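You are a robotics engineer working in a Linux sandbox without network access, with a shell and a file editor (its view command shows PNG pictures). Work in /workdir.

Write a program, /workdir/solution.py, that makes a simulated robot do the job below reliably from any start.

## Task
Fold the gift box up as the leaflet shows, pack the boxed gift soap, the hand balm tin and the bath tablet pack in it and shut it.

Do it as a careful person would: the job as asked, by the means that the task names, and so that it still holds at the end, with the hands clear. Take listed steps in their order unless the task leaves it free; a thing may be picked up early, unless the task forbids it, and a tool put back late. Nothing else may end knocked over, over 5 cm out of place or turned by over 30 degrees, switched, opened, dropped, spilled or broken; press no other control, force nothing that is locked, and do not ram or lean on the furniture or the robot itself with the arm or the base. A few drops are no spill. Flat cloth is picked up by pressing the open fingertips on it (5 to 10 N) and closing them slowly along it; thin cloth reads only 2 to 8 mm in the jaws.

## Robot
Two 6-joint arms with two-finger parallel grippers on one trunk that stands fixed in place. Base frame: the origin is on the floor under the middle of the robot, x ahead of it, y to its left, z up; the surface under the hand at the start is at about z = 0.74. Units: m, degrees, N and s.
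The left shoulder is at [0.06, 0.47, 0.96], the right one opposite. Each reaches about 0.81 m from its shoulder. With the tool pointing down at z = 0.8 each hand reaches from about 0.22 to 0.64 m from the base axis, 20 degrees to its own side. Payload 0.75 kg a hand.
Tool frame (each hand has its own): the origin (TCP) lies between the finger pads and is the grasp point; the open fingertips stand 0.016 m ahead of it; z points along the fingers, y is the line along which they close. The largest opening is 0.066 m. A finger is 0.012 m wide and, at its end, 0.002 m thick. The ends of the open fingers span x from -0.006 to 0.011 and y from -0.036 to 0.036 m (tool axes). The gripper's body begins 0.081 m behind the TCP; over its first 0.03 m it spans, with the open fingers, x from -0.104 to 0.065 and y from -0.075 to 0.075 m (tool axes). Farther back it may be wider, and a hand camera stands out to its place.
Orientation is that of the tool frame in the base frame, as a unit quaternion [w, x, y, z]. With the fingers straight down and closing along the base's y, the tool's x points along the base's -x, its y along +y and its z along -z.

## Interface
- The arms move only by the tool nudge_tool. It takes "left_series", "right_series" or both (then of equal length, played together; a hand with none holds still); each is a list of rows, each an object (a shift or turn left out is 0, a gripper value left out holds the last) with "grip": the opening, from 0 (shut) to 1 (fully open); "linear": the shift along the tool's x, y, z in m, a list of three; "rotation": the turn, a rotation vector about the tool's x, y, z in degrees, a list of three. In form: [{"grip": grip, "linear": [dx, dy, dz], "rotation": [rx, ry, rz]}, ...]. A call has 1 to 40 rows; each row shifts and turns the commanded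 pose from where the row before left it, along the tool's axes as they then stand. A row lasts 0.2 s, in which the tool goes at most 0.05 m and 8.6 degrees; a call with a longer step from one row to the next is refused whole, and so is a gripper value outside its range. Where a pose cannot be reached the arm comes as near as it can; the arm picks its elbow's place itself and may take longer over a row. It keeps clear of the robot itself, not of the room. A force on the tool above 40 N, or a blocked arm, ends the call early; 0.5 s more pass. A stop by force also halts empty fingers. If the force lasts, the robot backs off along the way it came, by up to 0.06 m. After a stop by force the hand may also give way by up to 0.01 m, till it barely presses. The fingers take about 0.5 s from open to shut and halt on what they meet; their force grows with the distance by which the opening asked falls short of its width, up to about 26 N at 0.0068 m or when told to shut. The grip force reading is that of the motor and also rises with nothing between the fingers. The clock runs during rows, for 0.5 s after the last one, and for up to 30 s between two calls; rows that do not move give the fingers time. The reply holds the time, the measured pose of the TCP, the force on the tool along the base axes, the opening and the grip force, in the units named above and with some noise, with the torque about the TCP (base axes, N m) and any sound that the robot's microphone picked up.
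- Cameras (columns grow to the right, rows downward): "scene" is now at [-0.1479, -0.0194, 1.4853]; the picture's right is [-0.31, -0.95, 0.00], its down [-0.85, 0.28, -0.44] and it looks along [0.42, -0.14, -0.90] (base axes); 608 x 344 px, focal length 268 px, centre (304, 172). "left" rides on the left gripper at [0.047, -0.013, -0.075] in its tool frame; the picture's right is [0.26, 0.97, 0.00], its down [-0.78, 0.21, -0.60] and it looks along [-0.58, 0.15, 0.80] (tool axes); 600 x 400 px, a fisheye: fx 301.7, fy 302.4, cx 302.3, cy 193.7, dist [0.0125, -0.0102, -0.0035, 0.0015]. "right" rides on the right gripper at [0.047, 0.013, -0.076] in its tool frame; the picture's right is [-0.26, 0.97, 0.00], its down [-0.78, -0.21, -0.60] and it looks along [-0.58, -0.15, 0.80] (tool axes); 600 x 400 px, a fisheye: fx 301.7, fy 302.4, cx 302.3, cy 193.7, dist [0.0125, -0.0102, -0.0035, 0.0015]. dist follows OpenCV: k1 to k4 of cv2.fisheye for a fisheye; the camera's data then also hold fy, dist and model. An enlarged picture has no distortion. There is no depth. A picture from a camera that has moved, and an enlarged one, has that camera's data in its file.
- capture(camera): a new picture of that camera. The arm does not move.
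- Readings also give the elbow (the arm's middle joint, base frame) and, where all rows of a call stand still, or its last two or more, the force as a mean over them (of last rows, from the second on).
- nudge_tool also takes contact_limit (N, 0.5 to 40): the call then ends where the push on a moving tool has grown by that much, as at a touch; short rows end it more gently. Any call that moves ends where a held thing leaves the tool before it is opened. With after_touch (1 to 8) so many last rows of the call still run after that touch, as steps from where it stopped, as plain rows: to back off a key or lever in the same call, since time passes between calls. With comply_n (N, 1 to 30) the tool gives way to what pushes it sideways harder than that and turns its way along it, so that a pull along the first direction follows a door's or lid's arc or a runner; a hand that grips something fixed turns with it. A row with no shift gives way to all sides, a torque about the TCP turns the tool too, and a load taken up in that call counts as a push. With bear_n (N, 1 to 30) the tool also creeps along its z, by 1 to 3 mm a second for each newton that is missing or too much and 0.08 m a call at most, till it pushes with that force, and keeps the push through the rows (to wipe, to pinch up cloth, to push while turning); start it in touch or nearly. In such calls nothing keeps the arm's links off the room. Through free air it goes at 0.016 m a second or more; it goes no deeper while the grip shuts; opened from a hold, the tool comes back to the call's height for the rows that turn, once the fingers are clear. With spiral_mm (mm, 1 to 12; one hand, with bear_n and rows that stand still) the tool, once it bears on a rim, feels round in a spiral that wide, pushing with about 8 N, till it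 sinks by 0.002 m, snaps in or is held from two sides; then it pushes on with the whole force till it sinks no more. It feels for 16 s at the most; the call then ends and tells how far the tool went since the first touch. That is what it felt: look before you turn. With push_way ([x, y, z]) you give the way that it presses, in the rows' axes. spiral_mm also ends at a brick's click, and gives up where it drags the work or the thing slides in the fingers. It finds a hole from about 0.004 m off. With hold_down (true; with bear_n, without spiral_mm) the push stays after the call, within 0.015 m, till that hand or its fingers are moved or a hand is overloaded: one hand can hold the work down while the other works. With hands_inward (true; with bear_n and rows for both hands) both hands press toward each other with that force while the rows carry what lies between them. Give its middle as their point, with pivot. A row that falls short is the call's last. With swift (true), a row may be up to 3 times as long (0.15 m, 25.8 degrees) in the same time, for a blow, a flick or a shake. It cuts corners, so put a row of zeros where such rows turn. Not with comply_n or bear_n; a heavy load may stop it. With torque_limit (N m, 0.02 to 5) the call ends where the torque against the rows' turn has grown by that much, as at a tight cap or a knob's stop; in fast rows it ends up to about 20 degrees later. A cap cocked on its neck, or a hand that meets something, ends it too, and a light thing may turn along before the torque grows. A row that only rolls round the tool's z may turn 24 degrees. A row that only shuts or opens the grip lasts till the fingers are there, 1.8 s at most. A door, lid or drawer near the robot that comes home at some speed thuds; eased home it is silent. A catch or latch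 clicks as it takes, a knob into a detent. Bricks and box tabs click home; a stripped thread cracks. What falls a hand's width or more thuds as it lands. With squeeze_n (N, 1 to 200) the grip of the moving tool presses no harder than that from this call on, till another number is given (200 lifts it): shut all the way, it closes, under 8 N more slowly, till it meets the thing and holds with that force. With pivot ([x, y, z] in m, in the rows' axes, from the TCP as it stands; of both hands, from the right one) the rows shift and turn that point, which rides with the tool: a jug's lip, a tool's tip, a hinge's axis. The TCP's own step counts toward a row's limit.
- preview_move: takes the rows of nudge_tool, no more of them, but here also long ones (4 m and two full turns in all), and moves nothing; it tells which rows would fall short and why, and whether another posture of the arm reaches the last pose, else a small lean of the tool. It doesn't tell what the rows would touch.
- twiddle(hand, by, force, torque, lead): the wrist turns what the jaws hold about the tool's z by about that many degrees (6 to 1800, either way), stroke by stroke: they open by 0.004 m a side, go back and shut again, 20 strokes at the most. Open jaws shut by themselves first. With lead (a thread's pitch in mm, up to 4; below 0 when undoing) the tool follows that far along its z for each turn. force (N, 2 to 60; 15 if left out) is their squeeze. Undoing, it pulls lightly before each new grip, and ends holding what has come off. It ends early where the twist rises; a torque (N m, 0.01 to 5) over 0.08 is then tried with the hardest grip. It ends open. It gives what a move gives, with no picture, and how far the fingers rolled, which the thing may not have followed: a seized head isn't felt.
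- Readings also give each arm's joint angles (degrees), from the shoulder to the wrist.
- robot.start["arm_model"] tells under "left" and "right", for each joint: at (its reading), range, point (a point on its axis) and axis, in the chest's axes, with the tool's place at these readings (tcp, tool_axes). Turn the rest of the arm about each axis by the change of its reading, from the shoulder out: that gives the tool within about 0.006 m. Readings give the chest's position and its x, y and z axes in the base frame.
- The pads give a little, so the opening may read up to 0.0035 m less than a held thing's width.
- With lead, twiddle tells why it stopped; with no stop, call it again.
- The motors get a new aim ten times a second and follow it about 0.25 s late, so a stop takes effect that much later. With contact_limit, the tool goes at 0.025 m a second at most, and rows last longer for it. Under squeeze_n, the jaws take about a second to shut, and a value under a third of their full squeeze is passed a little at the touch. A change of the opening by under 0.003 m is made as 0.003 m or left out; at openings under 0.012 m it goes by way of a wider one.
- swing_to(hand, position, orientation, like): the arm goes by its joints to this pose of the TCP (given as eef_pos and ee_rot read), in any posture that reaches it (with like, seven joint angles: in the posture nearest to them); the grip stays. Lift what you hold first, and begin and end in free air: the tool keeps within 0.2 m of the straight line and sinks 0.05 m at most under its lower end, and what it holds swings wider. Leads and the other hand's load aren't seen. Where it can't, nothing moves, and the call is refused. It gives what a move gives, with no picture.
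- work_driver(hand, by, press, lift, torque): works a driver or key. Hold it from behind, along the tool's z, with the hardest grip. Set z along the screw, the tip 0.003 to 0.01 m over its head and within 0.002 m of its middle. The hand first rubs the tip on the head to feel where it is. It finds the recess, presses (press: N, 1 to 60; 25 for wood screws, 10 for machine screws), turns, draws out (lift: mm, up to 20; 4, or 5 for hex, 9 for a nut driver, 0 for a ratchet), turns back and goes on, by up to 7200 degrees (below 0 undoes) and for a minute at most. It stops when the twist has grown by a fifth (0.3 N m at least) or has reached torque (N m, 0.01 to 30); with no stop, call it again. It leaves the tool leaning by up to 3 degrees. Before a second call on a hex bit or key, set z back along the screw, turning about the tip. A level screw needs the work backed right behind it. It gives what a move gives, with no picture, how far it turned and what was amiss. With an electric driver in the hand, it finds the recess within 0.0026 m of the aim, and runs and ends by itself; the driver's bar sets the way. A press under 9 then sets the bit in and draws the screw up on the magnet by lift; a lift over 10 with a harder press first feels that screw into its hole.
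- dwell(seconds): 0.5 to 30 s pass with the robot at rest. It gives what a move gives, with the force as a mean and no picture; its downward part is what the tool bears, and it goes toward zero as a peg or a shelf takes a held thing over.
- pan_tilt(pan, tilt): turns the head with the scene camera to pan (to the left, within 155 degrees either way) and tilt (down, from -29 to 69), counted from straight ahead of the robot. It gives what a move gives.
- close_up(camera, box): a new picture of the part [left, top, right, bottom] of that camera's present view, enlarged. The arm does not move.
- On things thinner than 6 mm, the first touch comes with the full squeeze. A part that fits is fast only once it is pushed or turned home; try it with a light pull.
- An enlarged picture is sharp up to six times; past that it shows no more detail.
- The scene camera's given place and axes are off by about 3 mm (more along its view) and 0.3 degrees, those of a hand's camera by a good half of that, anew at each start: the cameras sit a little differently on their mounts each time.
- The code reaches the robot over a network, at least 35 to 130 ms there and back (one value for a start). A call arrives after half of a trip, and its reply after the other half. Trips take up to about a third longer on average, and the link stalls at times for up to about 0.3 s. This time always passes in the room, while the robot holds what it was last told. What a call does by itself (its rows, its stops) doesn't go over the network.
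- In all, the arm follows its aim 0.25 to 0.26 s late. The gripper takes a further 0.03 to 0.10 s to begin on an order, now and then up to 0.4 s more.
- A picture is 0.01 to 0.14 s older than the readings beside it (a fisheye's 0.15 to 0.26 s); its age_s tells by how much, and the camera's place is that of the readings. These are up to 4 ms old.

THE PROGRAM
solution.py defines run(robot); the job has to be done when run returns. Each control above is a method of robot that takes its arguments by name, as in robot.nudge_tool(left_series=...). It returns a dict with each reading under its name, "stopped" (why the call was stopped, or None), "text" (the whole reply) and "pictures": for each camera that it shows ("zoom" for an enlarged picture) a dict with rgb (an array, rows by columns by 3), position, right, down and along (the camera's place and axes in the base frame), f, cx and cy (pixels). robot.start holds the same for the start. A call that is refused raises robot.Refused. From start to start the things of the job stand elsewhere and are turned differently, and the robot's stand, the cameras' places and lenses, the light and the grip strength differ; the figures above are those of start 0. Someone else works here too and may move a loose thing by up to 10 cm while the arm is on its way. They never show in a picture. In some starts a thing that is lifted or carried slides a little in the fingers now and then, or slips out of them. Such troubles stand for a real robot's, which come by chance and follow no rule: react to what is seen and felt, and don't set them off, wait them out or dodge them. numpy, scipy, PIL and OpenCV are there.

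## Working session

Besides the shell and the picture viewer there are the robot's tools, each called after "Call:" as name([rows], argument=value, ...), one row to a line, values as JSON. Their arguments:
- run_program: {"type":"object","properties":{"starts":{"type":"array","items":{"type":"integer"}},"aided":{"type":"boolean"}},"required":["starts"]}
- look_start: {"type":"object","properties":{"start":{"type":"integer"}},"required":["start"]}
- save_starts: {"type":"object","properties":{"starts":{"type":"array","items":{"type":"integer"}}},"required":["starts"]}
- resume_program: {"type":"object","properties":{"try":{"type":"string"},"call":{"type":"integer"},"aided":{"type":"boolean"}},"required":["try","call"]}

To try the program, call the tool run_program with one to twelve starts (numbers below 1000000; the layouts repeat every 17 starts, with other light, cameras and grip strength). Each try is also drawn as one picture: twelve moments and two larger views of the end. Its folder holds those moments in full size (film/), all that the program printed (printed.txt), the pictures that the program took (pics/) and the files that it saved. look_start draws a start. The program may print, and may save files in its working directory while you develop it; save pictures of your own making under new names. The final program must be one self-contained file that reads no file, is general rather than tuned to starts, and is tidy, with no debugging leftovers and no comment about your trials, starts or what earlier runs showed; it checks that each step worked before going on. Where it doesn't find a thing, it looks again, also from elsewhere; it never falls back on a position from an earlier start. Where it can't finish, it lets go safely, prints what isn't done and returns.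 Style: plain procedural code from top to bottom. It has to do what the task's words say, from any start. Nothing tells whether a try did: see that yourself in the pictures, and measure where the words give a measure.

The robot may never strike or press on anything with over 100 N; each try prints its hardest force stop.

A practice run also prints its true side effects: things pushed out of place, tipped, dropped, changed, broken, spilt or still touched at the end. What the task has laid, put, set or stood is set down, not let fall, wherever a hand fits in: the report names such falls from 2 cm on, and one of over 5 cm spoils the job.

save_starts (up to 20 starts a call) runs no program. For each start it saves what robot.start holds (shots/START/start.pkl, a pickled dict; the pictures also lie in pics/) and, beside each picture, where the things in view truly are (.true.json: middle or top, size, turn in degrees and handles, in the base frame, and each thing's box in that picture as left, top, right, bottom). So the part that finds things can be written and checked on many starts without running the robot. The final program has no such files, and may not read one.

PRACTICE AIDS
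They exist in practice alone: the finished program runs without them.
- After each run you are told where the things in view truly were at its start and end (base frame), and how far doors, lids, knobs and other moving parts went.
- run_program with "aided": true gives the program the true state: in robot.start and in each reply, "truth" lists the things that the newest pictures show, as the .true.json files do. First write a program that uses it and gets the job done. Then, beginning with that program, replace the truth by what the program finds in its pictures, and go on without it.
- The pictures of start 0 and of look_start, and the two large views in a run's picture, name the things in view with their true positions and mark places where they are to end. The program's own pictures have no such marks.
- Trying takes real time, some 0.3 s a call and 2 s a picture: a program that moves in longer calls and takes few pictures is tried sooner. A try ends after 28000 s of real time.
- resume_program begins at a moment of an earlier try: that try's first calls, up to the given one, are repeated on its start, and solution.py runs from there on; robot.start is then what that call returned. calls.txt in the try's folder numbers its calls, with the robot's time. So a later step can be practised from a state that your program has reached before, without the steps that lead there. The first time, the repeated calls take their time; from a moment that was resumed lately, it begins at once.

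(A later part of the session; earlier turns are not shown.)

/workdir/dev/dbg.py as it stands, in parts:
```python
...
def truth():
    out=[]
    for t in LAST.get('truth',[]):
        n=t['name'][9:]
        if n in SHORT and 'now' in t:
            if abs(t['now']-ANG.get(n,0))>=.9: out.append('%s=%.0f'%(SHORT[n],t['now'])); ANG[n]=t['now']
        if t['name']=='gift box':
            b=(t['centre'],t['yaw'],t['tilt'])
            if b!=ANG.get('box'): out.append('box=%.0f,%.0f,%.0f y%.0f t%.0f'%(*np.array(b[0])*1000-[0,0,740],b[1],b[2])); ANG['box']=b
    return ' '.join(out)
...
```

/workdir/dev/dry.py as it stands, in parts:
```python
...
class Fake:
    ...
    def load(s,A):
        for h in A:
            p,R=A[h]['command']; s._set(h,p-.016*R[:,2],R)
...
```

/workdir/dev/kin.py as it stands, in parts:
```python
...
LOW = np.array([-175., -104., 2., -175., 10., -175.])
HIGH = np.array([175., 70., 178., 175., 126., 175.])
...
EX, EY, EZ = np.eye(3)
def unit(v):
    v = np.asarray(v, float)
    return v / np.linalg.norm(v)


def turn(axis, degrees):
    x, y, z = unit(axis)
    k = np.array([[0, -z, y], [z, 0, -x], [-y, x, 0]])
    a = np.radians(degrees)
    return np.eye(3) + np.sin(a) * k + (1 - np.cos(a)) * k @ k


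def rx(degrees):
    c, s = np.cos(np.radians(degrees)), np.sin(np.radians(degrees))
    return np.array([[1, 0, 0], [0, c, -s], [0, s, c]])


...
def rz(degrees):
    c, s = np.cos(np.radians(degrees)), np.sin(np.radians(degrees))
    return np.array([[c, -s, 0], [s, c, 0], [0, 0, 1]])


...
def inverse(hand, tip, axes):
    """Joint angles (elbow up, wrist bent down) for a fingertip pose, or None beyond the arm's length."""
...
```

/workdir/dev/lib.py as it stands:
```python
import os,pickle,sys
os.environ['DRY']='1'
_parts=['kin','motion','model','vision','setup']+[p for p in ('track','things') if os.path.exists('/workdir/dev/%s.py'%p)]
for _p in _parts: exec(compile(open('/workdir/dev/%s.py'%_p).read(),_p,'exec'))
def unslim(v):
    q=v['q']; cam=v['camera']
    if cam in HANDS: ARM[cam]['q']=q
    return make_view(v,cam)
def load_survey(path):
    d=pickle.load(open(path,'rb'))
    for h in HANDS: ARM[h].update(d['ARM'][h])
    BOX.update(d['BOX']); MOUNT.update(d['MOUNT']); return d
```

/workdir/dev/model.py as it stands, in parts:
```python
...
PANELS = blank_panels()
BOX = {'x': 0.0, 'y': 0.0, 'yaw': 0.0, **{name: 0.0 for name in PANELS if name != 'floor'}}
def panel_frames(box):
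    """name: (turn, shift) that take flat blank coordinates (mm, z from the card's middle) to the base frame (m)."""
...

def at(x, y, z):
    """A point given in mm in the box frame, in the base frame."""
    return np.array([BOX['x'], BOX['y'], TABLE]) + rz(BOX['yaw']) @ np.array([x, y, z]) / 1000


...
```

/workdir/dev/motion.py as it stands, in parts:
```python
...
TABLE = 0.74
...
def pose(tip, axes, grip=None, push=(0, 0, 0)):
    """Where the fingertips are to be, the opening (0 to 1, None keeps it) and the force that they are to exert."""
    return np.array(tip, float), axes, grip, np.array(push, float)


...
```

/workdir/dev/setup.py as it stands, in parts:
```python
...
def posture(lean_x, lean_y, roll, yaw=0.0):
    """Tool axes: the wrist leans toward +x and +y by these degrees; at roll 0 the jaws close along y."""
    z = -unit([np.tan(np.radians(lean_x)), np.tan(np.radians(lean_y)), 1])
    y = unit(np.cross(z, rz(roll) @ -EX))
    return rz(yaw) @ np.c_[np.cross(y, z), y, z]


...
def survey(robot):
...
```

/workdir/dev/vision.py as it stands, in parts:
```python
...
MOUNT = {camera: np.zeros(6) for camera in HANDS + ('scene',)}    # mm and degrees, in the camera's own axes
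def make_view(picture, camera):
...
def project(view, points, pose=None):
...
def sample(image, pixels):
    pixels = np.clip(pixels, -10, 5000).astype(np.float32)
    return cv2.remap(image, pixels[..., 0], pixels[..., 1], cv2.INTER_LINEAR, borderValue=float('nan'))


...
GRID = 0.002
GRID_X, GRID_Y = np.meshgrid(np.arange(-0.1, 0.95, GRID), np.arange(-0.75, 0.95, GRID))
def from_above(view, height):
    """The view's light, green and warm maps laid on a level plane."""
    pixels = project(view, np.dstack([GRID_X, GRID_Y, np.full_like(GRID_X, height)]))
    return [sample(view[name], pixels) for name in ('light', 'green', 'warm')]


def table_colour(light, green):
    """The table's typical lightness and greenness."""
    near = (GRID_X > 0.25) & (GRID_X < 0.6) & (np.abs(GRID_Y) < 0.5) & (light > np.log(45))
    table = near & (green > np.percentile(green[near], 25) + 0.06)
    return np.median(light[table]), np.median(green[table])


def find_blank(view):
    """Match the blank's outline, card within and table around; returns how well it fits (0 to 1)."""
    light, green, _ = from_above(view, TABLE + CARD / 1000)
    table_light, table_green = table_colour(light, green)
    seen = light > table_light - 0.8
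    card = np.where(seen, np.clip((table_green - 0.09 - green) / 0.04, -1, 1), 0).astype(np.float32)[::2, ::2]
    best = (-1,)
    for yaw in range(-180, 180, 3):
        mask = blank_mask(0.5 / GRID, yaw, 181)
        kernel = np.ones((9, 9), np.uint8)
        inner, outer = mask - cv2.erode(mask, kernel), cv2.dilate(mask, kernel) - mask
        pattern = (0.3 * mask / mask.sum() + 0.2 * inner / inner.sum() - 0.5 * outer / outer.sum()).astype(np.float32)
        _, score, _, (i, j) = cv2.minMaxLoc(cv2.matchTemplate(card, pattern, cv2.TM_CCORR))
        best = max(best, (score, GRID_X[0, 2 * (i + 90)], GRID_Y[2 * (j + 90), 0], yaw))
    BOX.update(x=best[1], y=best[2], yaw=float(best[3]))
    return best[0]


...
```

View /workdir/tmp/a.png

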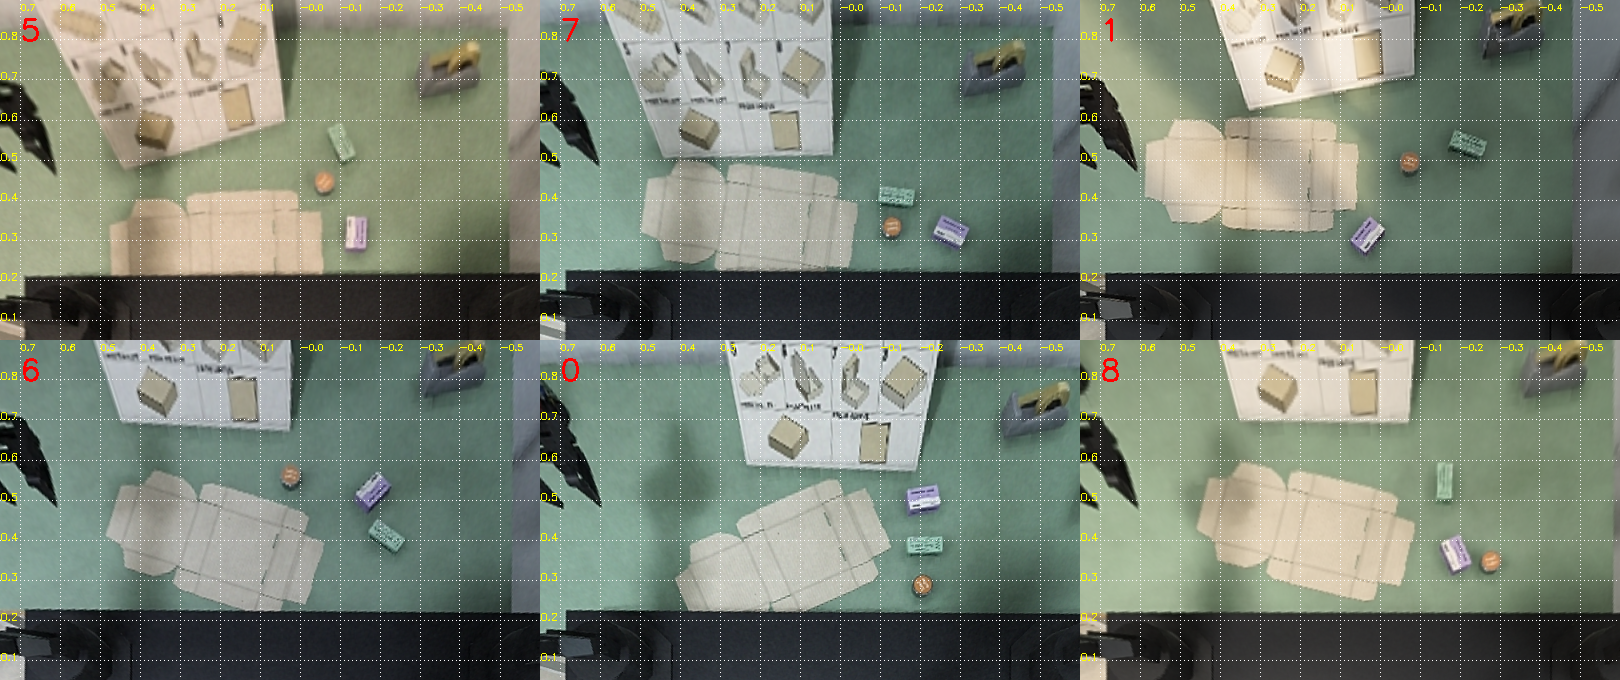

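```bash
cd /workdir && cat dev/e10.py; ls runs/041_start9 ; for r in 038 039 040 041 042; do echo "== $r"; cut -c1-150 runs/${r}_start9/out.txt | grep -v "^\[" | head -16; done; diff <(sed -n '/^def run/,/^STATE/p' runs/042_start9/solution.py 2>/dev/null | cut -c1-200) /dev/null | head -30
```

```text
def lid_now():
    follow_truth()
    BOX['back'],BOX['lid']=(37,0) if DRY else (ang('B'),ang('D'))
    if BOX['back']+BOX['lid']<25: raise Trouble('low')
def run(robot):
    load_state(robot); lid_now()
    crimp_wing(robot,'left',-1); snap(robot,0,150,80,170); lid_now()
    crimp_wing(robot,'left',1,12); snap(robot,0,150,80,170); lid_now()
    fold_tuck(robot,'left',low=15); follow_truth(); snap(robot,0,150,80,170)
calls.txt
film
film.png
out.txt
printed.txt
solution.py
states.pkl
== 038
low t=272.8 r(-35,-68,10) e(6,-1,4) f(-5,-12,5) o33 I=56 F=89 T=97 R=90
squeeze 24 gf 8 t=274.3 r(-36,-71,8) e(5,0,2) f(7,10,0) o26 I=63
squeeze 16 gf 16 t=275.4 r(-36,-74,8) e(4,1,2) f(6,10,0) o20 I=85 T=82
squeeze 0 gf 15 t=276.4 r(-36,-80,8) e(4,3,2) f(7,11,-1) o9 F=90 I=110 T=71
dwell gf 18 t=279.0 r(-36,-80,8) e(4,3,2) f(6,10,0) o8 
free t=280.6 r(-39,-75,71) e(1,-1,-4) f(2,1,-4) o34 T=70
== 039
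over t=281.8 r(-41,-77,63) e(0,0,-3) f(-3,-5,1) o0 T=70
press 3 t=283.0 r(-41,-77,58) e(0,0,2) f(-5,-5,10) o0 
press 6 t=284.0 r(-41,-77,58) e(0,0,2) f(-3,-4,12) o0 
press 10 t=284.8 r(-41,-77,58) e(0,0,2) f(2,5,17) o0 
press 15 t=285.6 r(-41,-77,58) e(0,0,2) f(2,3,20) o0 
press 20 t=286.4 r(-41,-77,58) e(0,0,2) f(-2,-1,24) o0 I=109
dwell t=288.0 r(-41,-77,58) e(0,0,2) f(-1,-1,24) o0 
free t=289.6 r(-41,-79,77) e(0,-2,-3) f(-1,0,-5) o0 
free t=290.8 r(-39,-150,100) e(2,0,0) f(6,8,-2) o0 
== 040
low t=273.2 r(-35,-68,9) e(5,-1,3) f(-4,-10,4) o33 I=57 F=89 T=96 R=90
squeeze 24 gf 8 t=274.2 r(-35,-71,9) e(5,0,3) f(6,9,0) o26 I=63
squeeze 16 gf 17 t=275.2 r(-35,-73,9) e(5,2,3) f(4,7,-2) o22 I=76 T=88
squeeze 12 gf 18 t=276.4 r(-35,-75,9) e(5,2,3) f(7,9,-1) o17 I=93 T=76
squeeze 8 gf 15 t=277.9 r(-35,-80,9) e(5,-1,3) f(7,10,0) o8 F=90 I=109 T=71
squeeze 0 gf 14 t=278.9 r(-35,-80,9) e(5,3,3) f(9,12,-2) o8 
down 5 t=279.7 r(-36,-80,9) e(5,3,4) f(8,11,6) o8 
down 10 t=280.5 r(-36,-80,9) e(5,3,4) f(1,2,7) o8 I=108 T=72
down 15 t=281.3 r(-36,-80,9) e(5,3,4) f(8,12,12) o8 I=107 T=73
dwell gf 14 t=283.9 r(-36,-80,8) e(5,3,3) f(9,12,11) o8 I=104 T=76
free t=286.5 r(-38,-144,97) e(3,-1,-3) f(6,8,-2) o34 I=102
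end t=293.9 box=392,42,2 y1 t0
== 041
over t=290.2 r(-34,-84,61) e(-4,-4,-4) f(-5,-8,1) o20 I=102
  !! heard: click, click
press 5 t=293.0 r(-32,-82,56) e(-2,-2,1) f(0,-1,14) o19 T=81 I=98
press 15 t=295.6 r(-32,-82,56) e(-2,-2,1) f(-2,-4,18) o19 
press 20 t=298.0 r(-32,-82,56) e(-2,-2,1) f(-5,-6,22) o19 
press 25 t=300.4 r(-32,-82,56) e(-2,-2,1) f(-1,-1,27) o19 
press 30 t=302.8 r(-32,-82,56) e(-2,-2,0) f(-4,-5,32) o19 
press 34 t=305.2 r(-32,-82,56) e(-2,-2,0) f(0,-2,36) o19 T=82 I=97
dwell t=308.8 r(-32,-82,56) e(-2,-2,0) f(-1,-1,37) o19 
free t=311.0 r(-30,-81,78) e(0,0,-1) f(0,-1,-4) o20 
free t=312.3 r(-29,-155,100) e(1,-1,1) f(6,7,-4) o20 
== 042
over t=318.1 r(-34,-78,63) e(-4,-2,-3) f(-7,-10,0) o20 box=392,43,1 y1 t0
press 5 t=319.3 r(-32,-75,57) e(-2,0,1) f(1,1,12) o20 
press 15 t=320.3 r(-32,-75,56) e(-2,1,0) f(-1,-4,17) o20 T=90 I=89
press 25 t=321.3 r(-33,-75,55) e(-3,1,-1) f(4,4,25) o20 box=392,43,2 y1 t0 T=94 I=85
free t=323.1 r(-33,-75,79) e(-3,0,-1) f(0,0,-4) o20 box=391,41,2 y1 t0
hold t=326.7 r(-1,-14,4) e(-1,0,1) f(-4,-4,22) o65 box=392,43,1 y1 t0
nipped -1.4 t=331.6 l(-1,306,4) e(1,3,1) f(-7,8,11) o66 
rolled t=334.2 l(-10,300,4) e(2,1,0) f(-6,8,3) o66 D=1
back up t=340.0 l(-14,0,232) e(-2,-2,0) f(-7,9,-3) o66 B=4 D=11
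back held t=344.6 l(-13,-1,232) e(-2,-3,0) f(-6,9,-2) o66 
back free t=347.4 l(-11,229,167) e(0,2,1) f(0,0,3) o66 P=1
  !! stopped in row 4 (left hand): the force on the tool passed its limit at 40 N (the readings are from after the stop); the commanded pose is now th
1,19d0
< def run(robot):
<     load_state(robot); follow_truth(); hand='right'; x=-30
<     def top(y, z, push=NO_PUSH):
<         return placed(np.array([x, y, z]), attitude(0, 0, -90), 20, push)
<     let_go(robot,'left',.09); swing(robot,'left',B(0,320,100),tool(0,8,0))
<     move(robot,hand,top(-120,90),top(-71,75),top(-71,66)); say('over',hand)
<     for f in (5,15,25):
<         move(robot,hand,top(-71,56,-f*EZ),step=.004); say('press %d'%f,hand)
<     move(robot,hand,top(-71,56),top(-71,80)); say('free',hand)
<     hold(robot,'right',0,-15,24); say('hold','right')
<     raise_back(robot,'left'); follow_truth(); snap(robot,0,150,80,170)
<     BOX['back'],BOX['lid']=(52,3) if DRY else (ang('B'),ang('D'))
<     fold_wing(robot,'left',1); follow_truth(); snap(robot,0,150,80,170)
<     BOX['back'],BOX['lid']=(52,3) if DRY else (ang('B'),ang('D'))
<     fold_wing(robot,'left',-1); follow_truth(); snap(robot,0,150,80,170)
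<     BOX['back'],BOX['lid']=(52,3) if DRY else (ang('B'),ang('D'))
<     fold_tuck(robot,'left'); follow_truth(); snap(robot,0,150,80,170)
< 
< STATE=b'gASVKQ0AAAAAAAB9lCiMA0FSTZR9lCiMBGxlZnSUfZQojAZvZmZzZXSUjBZudW1weS5fY29yZS5tdWx0aWFycmF5lIwMX3JlY29uc3RydWN0lJOUjAVudW1weZSMB25kYXJyYXmUk5RLAIWUQwFilIeUUpQoSwFLBoWUaAmMBWR0eXBllJOUjAJmOJSJiIeU
```

```bash
cd /workdir && mkdir -p old && cp dev/folds.py old/folds_v1.py && mv dev/e[0-9]*.py old/ && cat > dev/hands.py <<'E'


# ---------------------------------------------------------------- hand poses, in box-frame terms
OPENING, TIP_EDGE = 66.0, (-1.5, 10.3)    # mm: the jaws' widest gap, and a fingertip's two corners along the tool's x
OWN = {'left': 1.0, 'right': -1.0}        # each hand's own side along y
OTHER = {'left': 'right', 'right': 'left'}
NO_PUSH = np.zeros(3)
SIDES = {1: 'right', -1: 'left'}

# Where a flat panel is caught: a point on its hinge, the ways out to its edge and along it, its length, which way
# round the hand is, the nip in N and how far the hand tilts once the panel stands.
EDGES = {'right': dict(hinge=np.array([86.5, 45, 0]), out=EX, along=EY, length=52.8, flip=-1, nip=12, upright=32),
         'left': dict(hinge=np.array([-86.5, 55, 0]), out=-EX, along=-EY, length=52.8, flip=1, nip=8.5, upright=3),
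         'front': dict(hinge=np.array([-55, -81.6, 0]), out=-EY, along=EX, length=113.4, flip=-1, nip=5, upright=0),
         'back': dict(hinge=np.array([-20, 81.6, 0]), out=EY, along=EX, length=251.4, flip=1, nip=5, upright=32)}

# Where the card is held down while the other hand works: hand, x, y, lean and opening.
HOLDS = {'flat': ('left', 0, 20, 10, 66), 'right': ('right', -30, -30, 30, 50), 'left': ('right', 40, -58, 30, 36),
         'front ear': ('left', 0, 100, 30, 66), 'back ear': ('right', 0, -115, 30, 66),
         'front': ('left', 30, 15, 25, 40), 'lid': ('right', 0, -15, 24, 66)}


def cos_sin(degrees):
    return np.cos(np.radians(degrees)), np.sin(np.radians(degrees))


def placed(point, axes, opening, push=NO_PUSH, finger=NO_PUSH, corner=NO_PUSH):
    """The pose that puts the fingertips at a point: between them, or with the pad of the finger that lies toward
    `finger`; with the tip's middle, or with its corner that lies toward `corner`."""
    across = np.sign(axes[:, 1] @ finger) * (opening / 2 + 0.5)
    along = np.mean(TIP_EDGE) + np.sign(axes[:, 0] @ corner) * np.ptp(TIP_EDGE) / 2
    spin = rz(BOX['yaw'])
    return pose(at(*(point - across * axes[:, 1] - along * axes[:, 0])), spin @ axes, opening / OPENING, spin @ push)


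def holding(spot, height=2, force=0.0):
    hand, x, y, lean, opening = HOLDS[spot]
    axes = posture(0, lean * OWN[hand], 90 * OWN[hand])
    return placed(np.array([x, y, height]), axes, opening, -force * EZ, corner=OWN[hand] * EY)


def edge_axes(edge, tilt, twist):
    z = -unit(edge['out'] * np.tan(np.radians(8)) + edge['along'] * np.tan(np.radians(tilt)) + EZ)
    y = unit(np.cross(edge['along'], z)) * edge['flip']
    return turn(np.cross(edge['along'], edge['out']), twist) @ np.c_[np.cross(y, z), y, z]


def catching(edge, gap, height, push=NO_PUSH, tilt=-3, twist=14):
    """One corner of a fingertip beside a flat panel's edge."""
    height += np.ptp(TIP_EDGE) * max(0, cos_sin(tilt)[1])
    point = edge['hinge'] + edge['out'] * (edge['length'] + gap) + EZ * height
    return placed(point, edge_axes(edge, tilt, twist), OPENING, push, edge['out'], -edge['along'])


def carrying(edge, angle, nip=0.0, bend=0.0, depth=9.0):
    """That finger under the panel's end, with the panel at this angle."""
    c, s = cos_sin(angle)
    radial, normal = c * edge['out'] + s * EZ, c * EZ - s * edge['out']
    point = edge['hinge'] + 1.5 * EZ + edge['length'] * radial - 1.5 * normal + 10 * edge['along']
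    point -= depth * (EZ if angle < 90 else radial)
    axes = edge_axes(edge, np.interp(angle, [20, 70], [32, edge['upright']]), 0)
    return placed(point, axes, OPENING, bend * normal - nip * radial, edge['out'], edge['along'])


def forking(s, e, angle, opening, force=0.0, height=None, back=1.5):
    """The jaws on both sides of an ear of side s (front e = -1, back e = 1) that stands at this angle."""
    def ways(a):
        c, n = cos_sin(a)
        return np.array([-s * n, e * c, 0]), np.array([-s * c, -e * n, 0])

    radial, normal = ways(angle)
    z = -unit(EZ - normal * np.tan(np.radians(8)))
    x = unit(np.cross(np.cross(z, ways(max(angle, 2))[0]), z)) * s
    point = np.array([s * 88, e * 78.2, height or np.interp(angle, [45, 110], [13, 32])]) + 45 * radial - back * normal
    return placed(point, np.c_[x, np.cross(z, x), z], opening, force * normal, finger=-normal)


def squaring(s, x, z, force=0.0):
    """A finger outside a side wall."""
    return placed(np.array([s * x, 30, z]), posture(6 * s, 0, -90), 40, -s * force * EX, finger=s * EX)


def astride(y, z, lean, opening, push=NO_PUSH, finger=EY):
    """The jaws across the front wall, over a tab."""
    return placed(np.array([-45, y, z]), posture(0, -lean, 0), opening, push, finger=finger)


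def rolling(angle):
    """A finger on the inner wall, which points into the box at this angle above the level."""
    c, s = cos_sin(angle)
    y, z = -75 + 34 * c - 2 * s, 54 + 34 * s + 2 * c
    lean = np.interp(angle, [-70, -15], [0, 25])
    return astride(y, z, lean, 50 if angle > 0 else (y + 84.5) / cos_sin(lean)[0], 4 * np.array([0, s, -c]))


def on_front(x, y, z, lean, opening, force=0.0):
    """Both fingertips on top of the front wall."""
    return placed(np.array([x, y, z]), posture(0, -lean, -90), opening, -force * EZ)


def lid_ways(angle):
    """Along and square to a panel of the lid that points up from the table by this angle."""
    c, s = cos_sin(angle)
    return np.array([0, c, s]), np.array([0, -s, c])


def lid_hinge(back):
    return np.array([0, 81.6, 1.5]) + 52.9 * lid_ways(back)[0]


def lid_slope():
    return BOX['back'] + BOX['lid']


def scooping(angle, lean, depth, opening, pull=0.0):
    """A finger under the end of the straight lid."""
    radial, normal = lid_ways(angle)
    axes = posture(0, lean, 0)
    point = np.array([-10, 81.6, 1.5]) + 251 * radial - 1.5 * normal + depth * axes[:, 2]
    return placed(point, axes, opening, pull * radial, finger=EY)


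def on_wing(s, angle, opening, back=0.0):
    """The jaws on both faces of a wing that stands at this angle."""
    along, inward = lid_ways(lid_slope())
    c, n = cos_sin(angle)
    radial, normal = s * c * EX + n * inward, c * inward - s * n * EX
    z = -unit(along + radial * np.tan(np.radians(np.interp(angle, [10, 90], [0, 35]))))
    point = lid_hinge(BOX['back']) + 82.1 * s * EX + 114 * along + 30 * radial - back * z
    return placed(point, np.c_[np.cross(-normal, z), -normal, z], opening)


def crimping(x, behind, opening, back=0.0):
    """The jaws on both faces of the lid, with the lower finger so far behind it."""
    along, inward = lid_ways(lid_slope())
    point = lid_hinge(BOX['back']) + (110 + back) * along + x * EX - behind * inward
    return placed(point, np.c_[-EX, -inward, -along], opening, finger=-inward)


def on_flap(slope, angle, opening, back=0.0):
    """The jaws on both faces of the flap, with the lid at this slope."""
    radial, normal = lid_ways(slope + angle)
    point = lid_hinge(slope - BOX['lid']) + 153.5 * lid_ways(slope)[0] + (20 + back) * radial
    return placed(point, np.c_[-EX, -normal, -radial], opening)


def behind_lid(slope, gap=0.0, force=0.0, out=132, lean=0):
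    """Both fingertips on the outside of the lid, so far out from its hinge."""
    along, inward = lid_ways(slope)
    point = lid_hinge(min(slope - max(BOX['lid'], 0) * (slope < 89), 89)) + out * along - (1.5 + gap) * inward
    axes = posture(0, lean + np.interp(slope, [26, 90, 135, 180], [70, 18, 12, 14]), -90)
    return placed(point, axes, 50, force * inward, corner=inward + 0.01 * EY)


def behind_box(gap, z=42, force=0.0):
    return placed(np.array([0, 84.5 + gap, z]), posture(0, 30, -90), 50, -force * EY, corner=-EY)


def tucking(slope, flap, force=0.0, back=0.0):
    """One fingertip on the lid and the other on its flap."""
    along, inward = lid_ways(slope)
    radial, normal = lid_ways(slope + flap)
    corner = lid_hinge(88) + 153.5 * along
    upper, lower = corner - 18 * along - 1.5 * inward, corner + 30 * radial - 1.5 * normal
    y = unit(upper - lower)
    z = np.cross(-EX, y)
    return placed((upper + lower) / 2 - back * z, np.c_[-EX, y, z], np.linalg.norm(upper - lower) - 1,
                  force * normal + 0.5 * inward * (back == 0))


def on_lid(y, z, lean, force=0.0):
    return placed(np.array([0, y, z]), posture(0, -lean, 0), 46, -force * EZ, finger=EY)
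E
cat > dev/room.py <<'E'


# ---------------------------------------------------------------- room to work in
PLATFORM_X, PLATFORM_Z = 0.165, 0.833
HAND_BODY = np.array([(x, y * side, z) for side in (1, -1) for x, y, z in (
    (4, 38, 0), (4, 60, -70), (-30, 75, -90), (32, 75, -90), (-30, 75, -127), (32, 75, -127), (65, 28, -85),
    (65, 28, -108), (-115, 23, -105), (-115, 23, -155), (32, 32, -235), (-32, 32, -235))]) / 1000
ROOM = {}
ROOMY = 22.0    # mm or degrees: more leeway than this is no better


def to_grid(points):
    return (np.asarray(points)[..., :2] - [GRID_X[0, 0], GRID_Y[0, 0]]) / GRID


def map_room(view):
    """How far each place is from the end of the bare table, and from things that stand on it."""
    light, green, _ = from_above(view, TABLE)
    with np.errstate(invalid='ignore'):
        bare = (green > table_colour(light, green)[1] - 0.1).astype(np.uint8)
    ours = np.zeros_like(bare)
    for corners in panel_corners(BOX).values():
        cv2.fillPoly(ours, [np.round(to_grid(corners)).astype(np.int32)], 1)
    for gift in GIFTS.values():
        cv2.circle(ours, np.round(to_grid(gift['place'] + [0.008, 0, 0])).astype(int).tolist(), 26, 1, -1)
    ours = cv2.dilate(ours, np.ones((5, 5), np.uint8)) * (np.nan_to_num(light) > table_colour(light, green)[0] - 1)
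    bare = cv2.morphologyEx(bare | ours, cv2.MORPH_CLOSE, np.ones((5, 5), np.uint8))
    for name, free in (('table', bare), ('things', bare | (GRID_X < 0.35))):
        ROOM[name] = 1000 * GRID * (cv2.distanceTransform(free, cv2.DIST_L2, 5)
                                    - cv2.distanceTransform(1 - free, cv2.DIST_L2, 5))


def room_at(name, points):
    i, j = np.clip(np.round(to_grid(points)).astype(int), 0, np.array(GRID_X.shape[::-1]) - 1).T
    return ROOM[name][j, i]


def clearance(points):
    """mm between these points and the platform or what stands on the table; the leaflet leans back."""
    platform = np.hypot(np.maximum(points[:, 0] - PLATFORM_X, 0), np.maximum(points[:, 2] - PLATFORM_Z, 0))
    return min(1000 * platform.min(), (room_at('things', points) + 250 * (points[:, 2] - TABLE)).min())


def leeway(hand, tip, axes, *_):
    """How far a pose is from the arm's limits (degrees) and from what is around (mm)."""
    q = inverse(hand, tip, axes)
    if q is None:
        return -100.0
    return min((q - LOW).min(), (HIGH - q).min(), 0.75 * (q[2] - LOW[2]) - 8,
               clearance(tip + HAND_BODY @ axes.T) - 8)


def moved(place, points, axes=np.eye(3)):
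    """Points and axes that go along with the box to another place."""
    spin = rz(place[2] - BOX['yaw'])
    return (points - at(0, 0, 0)) @ spin.T + [place[0], place[1], TABLE], spin @ axes


def box_leeway(place, outline, poses, enough=-np.inf):
    """The least leeway of the box and of these (hand, pose) pairs, were the box at this place."""
    points = moved(place, outline)[0]
    least = min(ROOMY, clearance(points) + 8)
    for gift in GIFTS.values():
        if not gift['packed']:
            least = min(least, gift_distance(gift, points).min() - 10)
    for hand, (tip, axes, *_) in poses:
        if least <= enough:
            break
        tip, axes = moved(place, tip, axes)
        least = min(least, leeway(hand, tip, axes))
        if tip[2] < TABLE + 0.001:
            least = min(least, room_at('table', tip + HAND_BODY[[0, 12]] @ axes.T).min() + 5)
    return least


def best_place(poses):
    """Where the box should lie for these poses: (its leeway as it lies, the best leeway, that place)."""
    outline = box_outline(BOX)
    here = np.array([BOX['x'], BOX['y'], BOX['yaw']])
    places = np.stack(np.meshgrid(np.arange(0.29, 0.46, 0.01), np.arange(-0.05, 0.11, 0.01),
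                                  np.arange(-20, 21, 4.0)), -1).reshape(-1, 3)
    costs = np.linalg.norm((places - here) * [40, 40, 0.08], axis=1) + 0.1 * np.abs(places[:, 2])
    best, best_score = here, -np.inf
    for k in np.argsort(costs):
        if ROOMY - costs[k] <= best_score:
            break
        score = box_leeway(places[k], outline, poses, best_score + costs[k]) - costs[k]
        if score > best_score:
            best, best_score = places[k], score
    return box_leeway(here, outline, poses), box_leeway(best, outline, poses), best
E
python3 - <<'P'
s=open('/workdir/dev/model.py').read()
s=s.replace('''def at(x, y, z):''','''def panel_corners(box, z=0.0):
    """name: the panel's corners in the base frame, so many mm off the card's middle."""
    return {name: np.c_[PANELS[name][3], np.full(len(PANELS[name][3]), z)] @ spin.T + shift
            for name, (spin, shift) in panel_frames(box).items()}


def box_outline(box):
    """Points along the edges of all panels."""
    return np.vstack([corners + (np.roll(corners, -1, 0) - corners) * k
                      for corners in panel_corners(box).values() for k in (0, 0.25, 0.5, 0.75)])


def at(x, y, z):''')
open('/workdir/dev/model.py','w').write(s)
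P
python3 - <<'P'
import os; os.chdir('/workdir')
exec(open('dev/lib.py').read())
d=load_survey('runs/055_start7/survey.pkl'); v=unslim(d['scene'])
im=cv2.resize(v['rgb'][...,::-1],None,fx=3,fy=3,interpolation=cv2.INTER_CUBIC)
for dx,c in ((0.05,(0,0,255)),(0.08,(0,255,0)),(0.11,(255,0,0))):
    P=np.array([[.505,.44,.74],[.505,.025,.74],[.505+dx,.025,1.005],[.505+dx,.44,1.005]])
    cv2.polylines(im,[np.round((project(v,P)+.5)*3).astype('i4')],True,c,1)
cv2.imwrite('tmp/a.png',im[60:560,500:1150])
P
```

```text
(no output)
```

View /workdir/tmp/a.png

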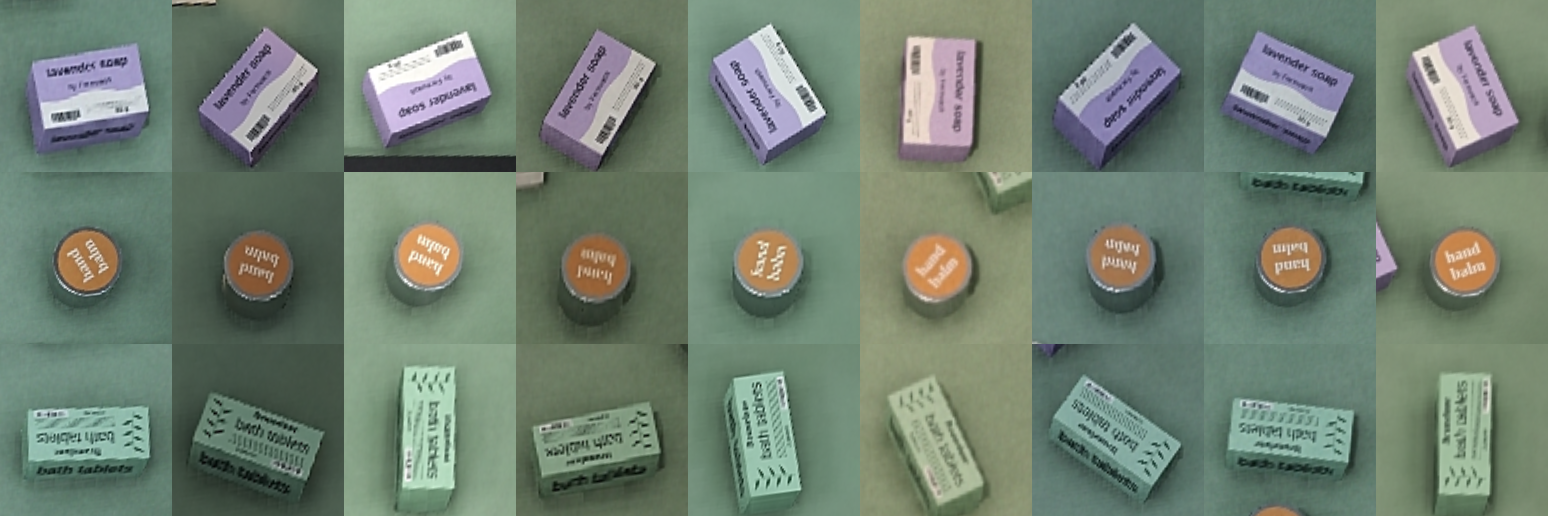

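```bash
cd /workdir && sed -i 's/+ 250 \* (points/+ 400 * (points/' dev/room.py && cat > dev/things.py <<'E'


# ---------------------------------------------------------------- finding the gifts
GIFT_SIZES = {'soap': (75, 48, 22), 'tin': (48, 48, 20), 'tablets': (85, 36, 20)}    # mm, in the order of packing
GIFT_AREA = ((0.21, -0.44), (0.70, 0.20))
GIFTS = {}
FINE = 0.001


def gift_rim(name):
    """Points on the four sides of a gift's top (of the tin: its label), in mm, and their outward directions."""
    k = np.linspace(-0.85, 0.85, 12)
    if name == 'tin':
        outward = np.array([np.c_[cos_sin(90 * side + 45 * k)] for side in range(4)])
        return 21.5 * outward, outward
    half = np.array(GIFT_SIZES[name][:2]) / 2
    outward = np.array([np.tile(np.round(cos_sin(90 * side)), (len(k), 1)) for side in range(4)])
    return (outward + outward[..., ::-1] * k[:, None]) * half, outward


def gift_likeness(name, light, green, warm, table):
    """How much each spot has this gift's colours, from 0 to 1."""
    def rising(value, low, high):
        return np.clip((value - low) / (high - low), 0, 1)

    light, green, warm = light - table[0], green - table[1], warm - table[2]
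    lit = rising(light, -1.1, -0.8)
    if name == 'soap':
        return lit * rising(-green, 0.27, 0.35) * rising(-warm, -0.25, -0.1)
    if name == 'tin':
        return lit * rising(warm, 0.65, 0.9)
    ink = cv2.morphologyEx(light, cv2.MORPH_BLACKHAT, np.ones((7, 7), np.uint8))
    return cv2.dilate(rising(ink, 0.08, 0.2) * lit * rising(green, -0.08, -0.03), np.ones((3, 3), np.uint8))


def fit_gift(name, colours, likeness, start):
    """Lay the gift's outline on the edges near this cell of the maps: (score, x, y, yaw)."""
    rim, outward = gift_rim(name)
    best = (0, *start, 0)
    for reach, step, yaws in ((21, 3, np.arange(0, 180, 5)), (3, 1, np.arange(-5, 5.1, 1))):
        shifts = np.mgrid[-reach:reach + 1:step, -reach:reach + 1:step].reshape(2, -1).T + best[1:3]
        tried = []
        for yaw in [0] if name == 'tin' else best[3] + yaws:
            def read(image, points):
                cells = np.round(shifts[:, None, None] + points @ rz(yaw)[:2, :2].T).astype(int)
                return image[np.clip(cells[..., 1], 0, len(image) - 1), np.clip(cells[..., 0], 0, image.shape[1] - 1)]

            width = 1 + step / 2
            contrast = (read(colours, rim - width * outward) - read(colours, rim + width * outward)).mean(2)
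            sides = np.sqrt(np.minimum(np.linalg.norm(contrast, axis=2), 1.2))
            inside = np.mean([read(likeness, rim * k).mean((1, 2)) for k in (0.25, 0.5, 0.75)], axis=0)
            score = (sides.mean(1) + sides.min(1)) / 2 * np.minimum(1, inside / 0.35)
            tried.append((score.max(), *shifts[score.argmax()], yaw))
        best = max(tried)
    return best


def find_gift(view, name, low, high):
    """Look for a gift between these corners of the table: (score, place of its top's middle, yaw)."""
    x, y = np.meshgrid(*(np.arange(a, b, FINE) for a, b in zip(low, high)))
    top = TABLE + GIFT_SIZES[name][2] / 1000
    pixels = project(view, np.dstack([x, y, np.full_like(x, top)]))
    table = view_table(view)
    maps = [np.nan_to_num(sample(view[key], pixels), nan=fill) for key, fill in zip(('light', 'green', 'warm'), table)]
    likeness = gift_likeness(name, *maps, table).astype(np.float32)
    colours = np.dstack(maps) * [1, 2, 1]
    heat, found = cv2.GaussianBlur(likeness, (0, 0), 12), []
    for _ in range(3):
        _, peak, _, cell = cv2.minMaxLoc(heat)
        score, i, j, yaw = fit_gift(name, colours, likeness, cell)
        found.append((score * min(1, peak / 0.4), np.array([low[0] + i * FINE, low[1] + j * FINE, top]), float(yaw)))
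        cv2.circle(heat, cell, 35, 0, -1)
    return max(found, key=lambda hit: hit[0])


def gift_distance(gift, points):
    """mm from a gift's outline to each point, seen from above."""
    local = np.abs(1000 * (points - gift['place']) @ rz(gift['yaw']))[:, :2]
    if gift['name'] == 'tin':
        return np.linalg.norm(local, axis=1) - 24
    beyond = local - np.array(GIFT_SIZES[gift['name']][:2]) / 2
    return np.linalg.norm(np.maximum(beyond, 0), axis=1) + np.minimum(beyond.max(1), 0)
E
python3 - <<'P'
s=open('/workdir/dev/vision.py').read()
s=s.replace('''def find_blank(view):''','''def view_table(view):
    """The table's light, green and warm in this view: those of its greener pixels."""
    maps = np.stack([view[key][::3, ::3].ravel() for key in ('light', 'green', 'warm')])
    maps = maps[:, maps[0] > np.percentile(maps[0], 90) - 1.0]
    return np.median(maps[:, maps[1] > np.percentile(maps[1], 90) - 0.07], axis=1)


def find_blank(view):''')
open('/workdir/dev/vision.py','w').write(s)
s=open('/workdir/dev/hands.py').read()
f='''def cos_sin(degrees):
    return np.cos(np.radians(degrees)), np.sin(np.radians(degrees))


'''
s=s.replace(f,''); open('/workdir/dev/hands.py','w').write(s)
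s=open('/workdir/dev/kin.py').read()
s=s.replace('def turn(axis',f+'def turn(axis').replace("c, s = np.cos(np.radians(degrees)), np.sin(np.radians(degrees))","c, s = cos_sin(degrees)"); open('/workdir/dev/kin.py','w').write(s)
P
sed -i "s/('track','things')/('things','hands','room','track')/" dev/lib.py
cat > dev/tgift.py <<'E'
exec(open('dev/lib.py').read())
import json,glob,time
for s in range(17):
    T=json.load(open(glob.glob('shots/%d/pics/*scene.true.json'%s)[0]))['things']
    if s<9: d=load_survey('runs/055_start%d/survey.pkl'%s); v=unslim(d['items'])
    else: MOUNT['scene']=np.zeros(6); v=make_view(pickle.load(open('shots/%d/start.pkl'%s,'rb'))['pictures']['scene'],'scene')
    o=[]; t0=time.time()
    for n,k in (('soap','soap'),('tin','tin'),('tablets','pack')):
        t=[x for x in T if x['name'].endswith(k)][0]
        sc,p,y=find_gift(v,n,*GIFT_AREA)
        o.append('%s %.2f (%3.0f,%3.0f) %3.0f'%(n,sc,*(1000*(p-t['centre']))[:2],0 if n=='tin' else (y-t['yaw']+90)%180-90))
    print(s,' | '.join(o),'%.1fs'%(time.time()-t0))
E
python3 dev/tgift.py
```

```text
0 soap 0.54 (  0, -3)  -1 | tin 0.80 ( -1, -2)   0 | tablets 0.65 ( -2, -2)  -2 0.3s
1 soap 0.79 ( -3,  0)   1 | tin 0.55 ( -4, -1)   0 | tablets 0.64 ( -3,  0)   0 0.3s
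2 soap 0.30 ( -7, -2)   1 | tin 0.18 (  3,  1)   0 | tablets 0.54 (  3,  1)   0 0.3s
3 soap 0.67 ( -5,  3)   2 | tin 0.28 ( -5,  4)   0 | tablets 0.60 ( -5,  4)   0 0.3s
4 soap 0.26 ( -7, 13)   3 | tin 0.22 ( -1,  3)   0 | tablets 0.62 ( -2,  5)   0 0.3s
5 soap 0.01 (-26,  5)  -2 | tin 0.02 ( -5,  7)   0 | tablets 0.43 ( -6,  6)   2 0.3s
6 soap 0.60 (  0, -1)  -3 | tin 0.16 (  2, -1)   0 | tablets 0.58 (  0,  0)   0 0.3s
7 soap 0.72 (  1, -1)   0 | tin 0.57 (  1, -1)   0 | tablets 0.63 (  1, -1)  -1 0.3s
8 soap 0.22 ( -2, -3)   0 | tin 0.33 ( -1, -3)   0 | tablets 0.56 ( -2, -2)   1 0.3s
9 soap 0.00 (  2, 11) -10 | tin 0.00 (-410,-302)   0 | tablets 0.10 (-221,316) -77 0.3s
10 soap 0.35 (  4, -2)  -7 | tin 0.00 ( 11, -1)   0 | tablets 0.02 (161,100)   4 0.3s
11 soap 0.07 (  0, -2)   4 | tin 0.00 (-350,-388)   0 | tablets 0.01 ( 56,  9) -13 0.3s
12 soap 0.20 (-22, -1)  -1 | tin 0.02 (  2,  0)   0 | tablets 0.09 (-149,-29)  26 0.3s
13 soap 0.03 (-19, 11)   0 | tin 0.00 (  6, -1)   0 | tablets 0.10 (-326,-16) -28 0.3s
14 soap 0.01 (-13,  4)   0 | tin 0.00 (-358,-440)   0 | tablets 0.04 (-23,-15) -28 0.3s
15 soap 0.00 ( -7, -8)  -4 | tin 0.00 (-103,-255)   0 | tablets 0.07 (-173, 18) -86 0.3s
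16 soap 0.39 ( -3,-13)  -6 | tin 0.00 (-319,-376)   0 | tablets 0.06 (-346, 94) -75 0.3s
```

```bash
cd /workdir && python3 - <<'P'
exec(open('dev/lib.py').read())
import json,glob
np.set_printoptions(precision=2,suppress=True)
for s in range(17):
    T=json.load(open(glob.glob('shots/%d/pics/*scene.true.json'%s)[0]))['things']
    if s<9: d=load_survey('runs/055_start%d/survey.pkl'%s); v=unslim(d['items'])
    else: MOUNT['scene']=np.zeros(6); v=make_view(pickle.load(open('shots/%d/start.pkl'%s,'rb'))['pictures']['scene'],'scene')
    tb=view_table(v); o=[str(tb)]
    for k,key,pc in (('soap','green',25),('tin','warm',70),('pack','green',50),('gift box','green',50)):
        t=[x for x in T if x['name'].endswith(k)][0]
        X,Y=np.meshgrid(np.arange(-.015,.015,.001),np.arange(-.015,.015,.001))
        px=project(v,np.dstack([X+t['centre'][0],Y+t['centre'][1],X*0+.761]))
        M=np.stack([sample(v[c],px).ravel() for c in('light','green','warm')]); i=np.argsort(M[('light','green','warm').index(key)])[int(len(M[0])*pc/100)]
        o.append(k[-4:]+str(M[:,i]-tb))
    print(s,*o)
P
```

```text
0 [ 4.76  0.19 -0.13] soap[ 0.33 -0.32 -0.08] tin[ 0.01 -0.2   0.94] pack[ 0.28 -0.01 -0.05]  box[ 0.53 -0.17  0.18]
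1 [ 4.47  0.18 -0.05] soap[ 0.56 -0.34 -0.08] tin[ 0.03 -0.24  0.82] pack[ 0.28  0.02 -0.07]  box[ 0.6  -0.17  0.2 ]
2 [4.98 0.16 0.  ] soap[ 0.25 -0.3  -0.12] tin[ 0.04 -0.18  0.74] pack[ 0.26  0.01 -0.05]  box[ 0.46 -0.15  0.13]
3 [4.62 0.17 0.08] soap[ 0.37 -0.32 -0.16] tin[ 0.04 -0.2   0.72] pack[ 0.24  0.01 -0.09]  box[ 0.49 -0.15  0.11]
4 [ 4.83  0.19 -0.07] soap[ 0.27 -0.29 -0.11] tin[ 0.08 -0.19  0.73] pack[ 0.28 -0.   -0.06]  box[ 0.5  -0.16  0.14]
5 [4.88 0.13 0.18] soap[ 0.22 -0.27 -0.14] tin[ 0.12 -0.16  0.57] pack[ 0.13 -0.01 -0.06]  box[ 0.42 -0.14  0.07]
6 [ 4.7   0.17 -0.15] soap[ 0.31 -0.31 -0.09] tin[ 0.12 -0.21  0.72] pack[ 0.23  0.   -0.05]  box[ 0.48 -0.15  0.17]
7 [ 4.71  0.19 -0.13] soap[ 0.23 -0.32 -0.11] tin[ 0.11 -0.21  0.83] pack[ 0.18 -0.   -0.06]  box[ 0.53 -0.17  0.18]
8 [4.84 0.16 0.07] soap[ 0.35 -0.3  -0.12] tin[ 0.04 -0.19  0.78] pack[ 0.28  0.01 -0.06]  box[ 0.45 -0.15  0.13]
9 [4.93 0.16 0.01] soap[ 0.18 -0.26 -0.09] tin[-0.05 -0.2   0.46] pack[ 0.12  0.01 -0.06]  box[ 0.33 -0.14  0.11]
10 [4.74 0.19 0.01] soap[ 0.14 -0.32 -0.15] tin[ 0.17 -0.21  0.56] pack[ 0.24  0.02 -0.07]  box[ 0.3  -0.15  0.17]
11 [4.56 0.19 0.04] soap[ 0.35 -0.3  -0.14] tin[ 0.13 -0.21  0.54] pack[ 0.15  0.02 -0.07]  box[ 0.42 -0.14  0.15]
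12 [ 4.96  0.16 -0.05] soap[ 0.15 -0.29 -0.09] tin[-0.15 -0.19  0.67] pack[-0.01  0.01 -0.02]  box[ 0.46 -0.15  0.16]
13 [ 4.98  0.17 -0.04] soap[ 0.24 -0.27 -0.09] tin[ 0.12 -0.17  0.61] pack[ 0.15  0.01 -0.06]  box[ 0.41 -0.14  0.14]
14 [ 5.    0.16 -0.08] soap[ 0.23 -0.27 -0.11] tin[ 0.1  -0.19  0.5 ] pack[ 0.2   0.01 -0.06]  box[ 0.37 -0.14  0.12]
15 [4.96 0.12 0.16] soap[ 0.23 -0.25 -0.1 ] tin[-0.03 -0.17  0.52] pack[ 0.06  0.02 -0.07]  box[ 0.3  -0.13  0.09]
16 [4.71 0.15 0.1 ] soap[ 0.49 -0.24 -0.07] tin[ 0.27 -0.21  0.52] pack[ 0.22  0.01 -0.07]  box[ 0.51 -0.15  0.15]
```

```bash
cd /workdir && python3 - <<'P'
s=open('/workdir/dev/things.py').read()
s=s.replace("return lit * rising(-green, 0.27, 0.35) * rising(-warm, -0.25, -0.1)","return lit * rising(-green - 0.5 * warm, 0.2, 0.28)").replace("rising(warm, 0.65, 0.9)","rising(warm, 0.33, 0.5) * rising(-green, 0.08, 0.14)")
open('/workdir/dev/things.py','w').write(s)
P
python3 dev/tgift.py
```

```text
0 soap 0.67 ( -1, -3)  -1 | tin 0.80 ( -1, -2)   0 | tablets 0.65 ( -2, -2)  -2 0.3s
1 soap 0.79 ( -3,  0)   1 | tin 0.70 ( -4, -1)   0 | tablets 0.64 ( -3,  0)   0 0.3s
2 soap 0.66 (  2,  1)  -1 | tin 0.68 (  3,  0)   0 | tablets 0.54 (  3,  1)   0 0.3s
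3 soap 0.71 ( -5,  2)   2 | tin 0.65 ( -5,  4)   0 | tablets 0.60 ( -5,  4)   0 0.3s
4 soap 0.64 ( -1,  3)   1 | tin 0.65 ( -1,  4)   0 | tablets 0.62 ( -2,  5)   0 0.3s
5 soap 0.67 ( -4,  5)   1 | tin 0.60 ( -5,  5)   0 | tablets 0.43 ( -6,  6)   2 0.3s
6 soap 0.66 (  0, -1)  -1 | tin 0.63 (  2, -2)   0 | tablets 0.58 (  0,  0)   0 0.3s
7 soap 0.73 (  1, -1)   0 | tin 0.74 (  1, -1)   0 | tablets 0.63 (  1, -1)  -1 0.3s
8 soap 0.67 ( -2, -2)   0 | tin 0.71 ( -1, -3)   0 | tablets 0.56 ( -2, -2)   1 0.3s
9 soap 0.38 (  2,  5)   0 | tin 0.35 (  0,  8)   0 | tablets 0.10 (-221,316) -77 0.3s
10 soap 0.44 (  9, -3)   1 | tin 0.39 ( 10, -4)   0 | tablets 0.02 (161,100)   4 0.3s
11 soap 0.43 (  0, -2)   4 | tin 0.39 ( -3, -2)   0 | tablets 0.01 ( 56,  9) -13 0.3s
12 soap 0.38 ( -2, -4)  -1 | tin 0.46 ( -4, -4)   0 | tablets 0.09 (-149,-29)  26 0.3s
13 soap 0.45 ( -2,  3)   0 | tin 0.48 ( -1, -0)   0 | tablets 0.10 (-326,-16) -28 0.3s
14 soap 0.43 (  4, -3)  -2 | tin 0.38 (  5, -3)   0 | tablets 0.04 (-23,-15) -28 0.3s
15 soap 0.38 ( -2,  0)  -2 | tin 0.40 ( -2, -1)   0 | tablets 0.07 (-173, 18) -86 0.3s
16 soap 0.43 ( -2,-12)   1 | tin 0.36 (  0,-12)   0 | tablets 0.06 (-346, 94) -75 0.3s
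```

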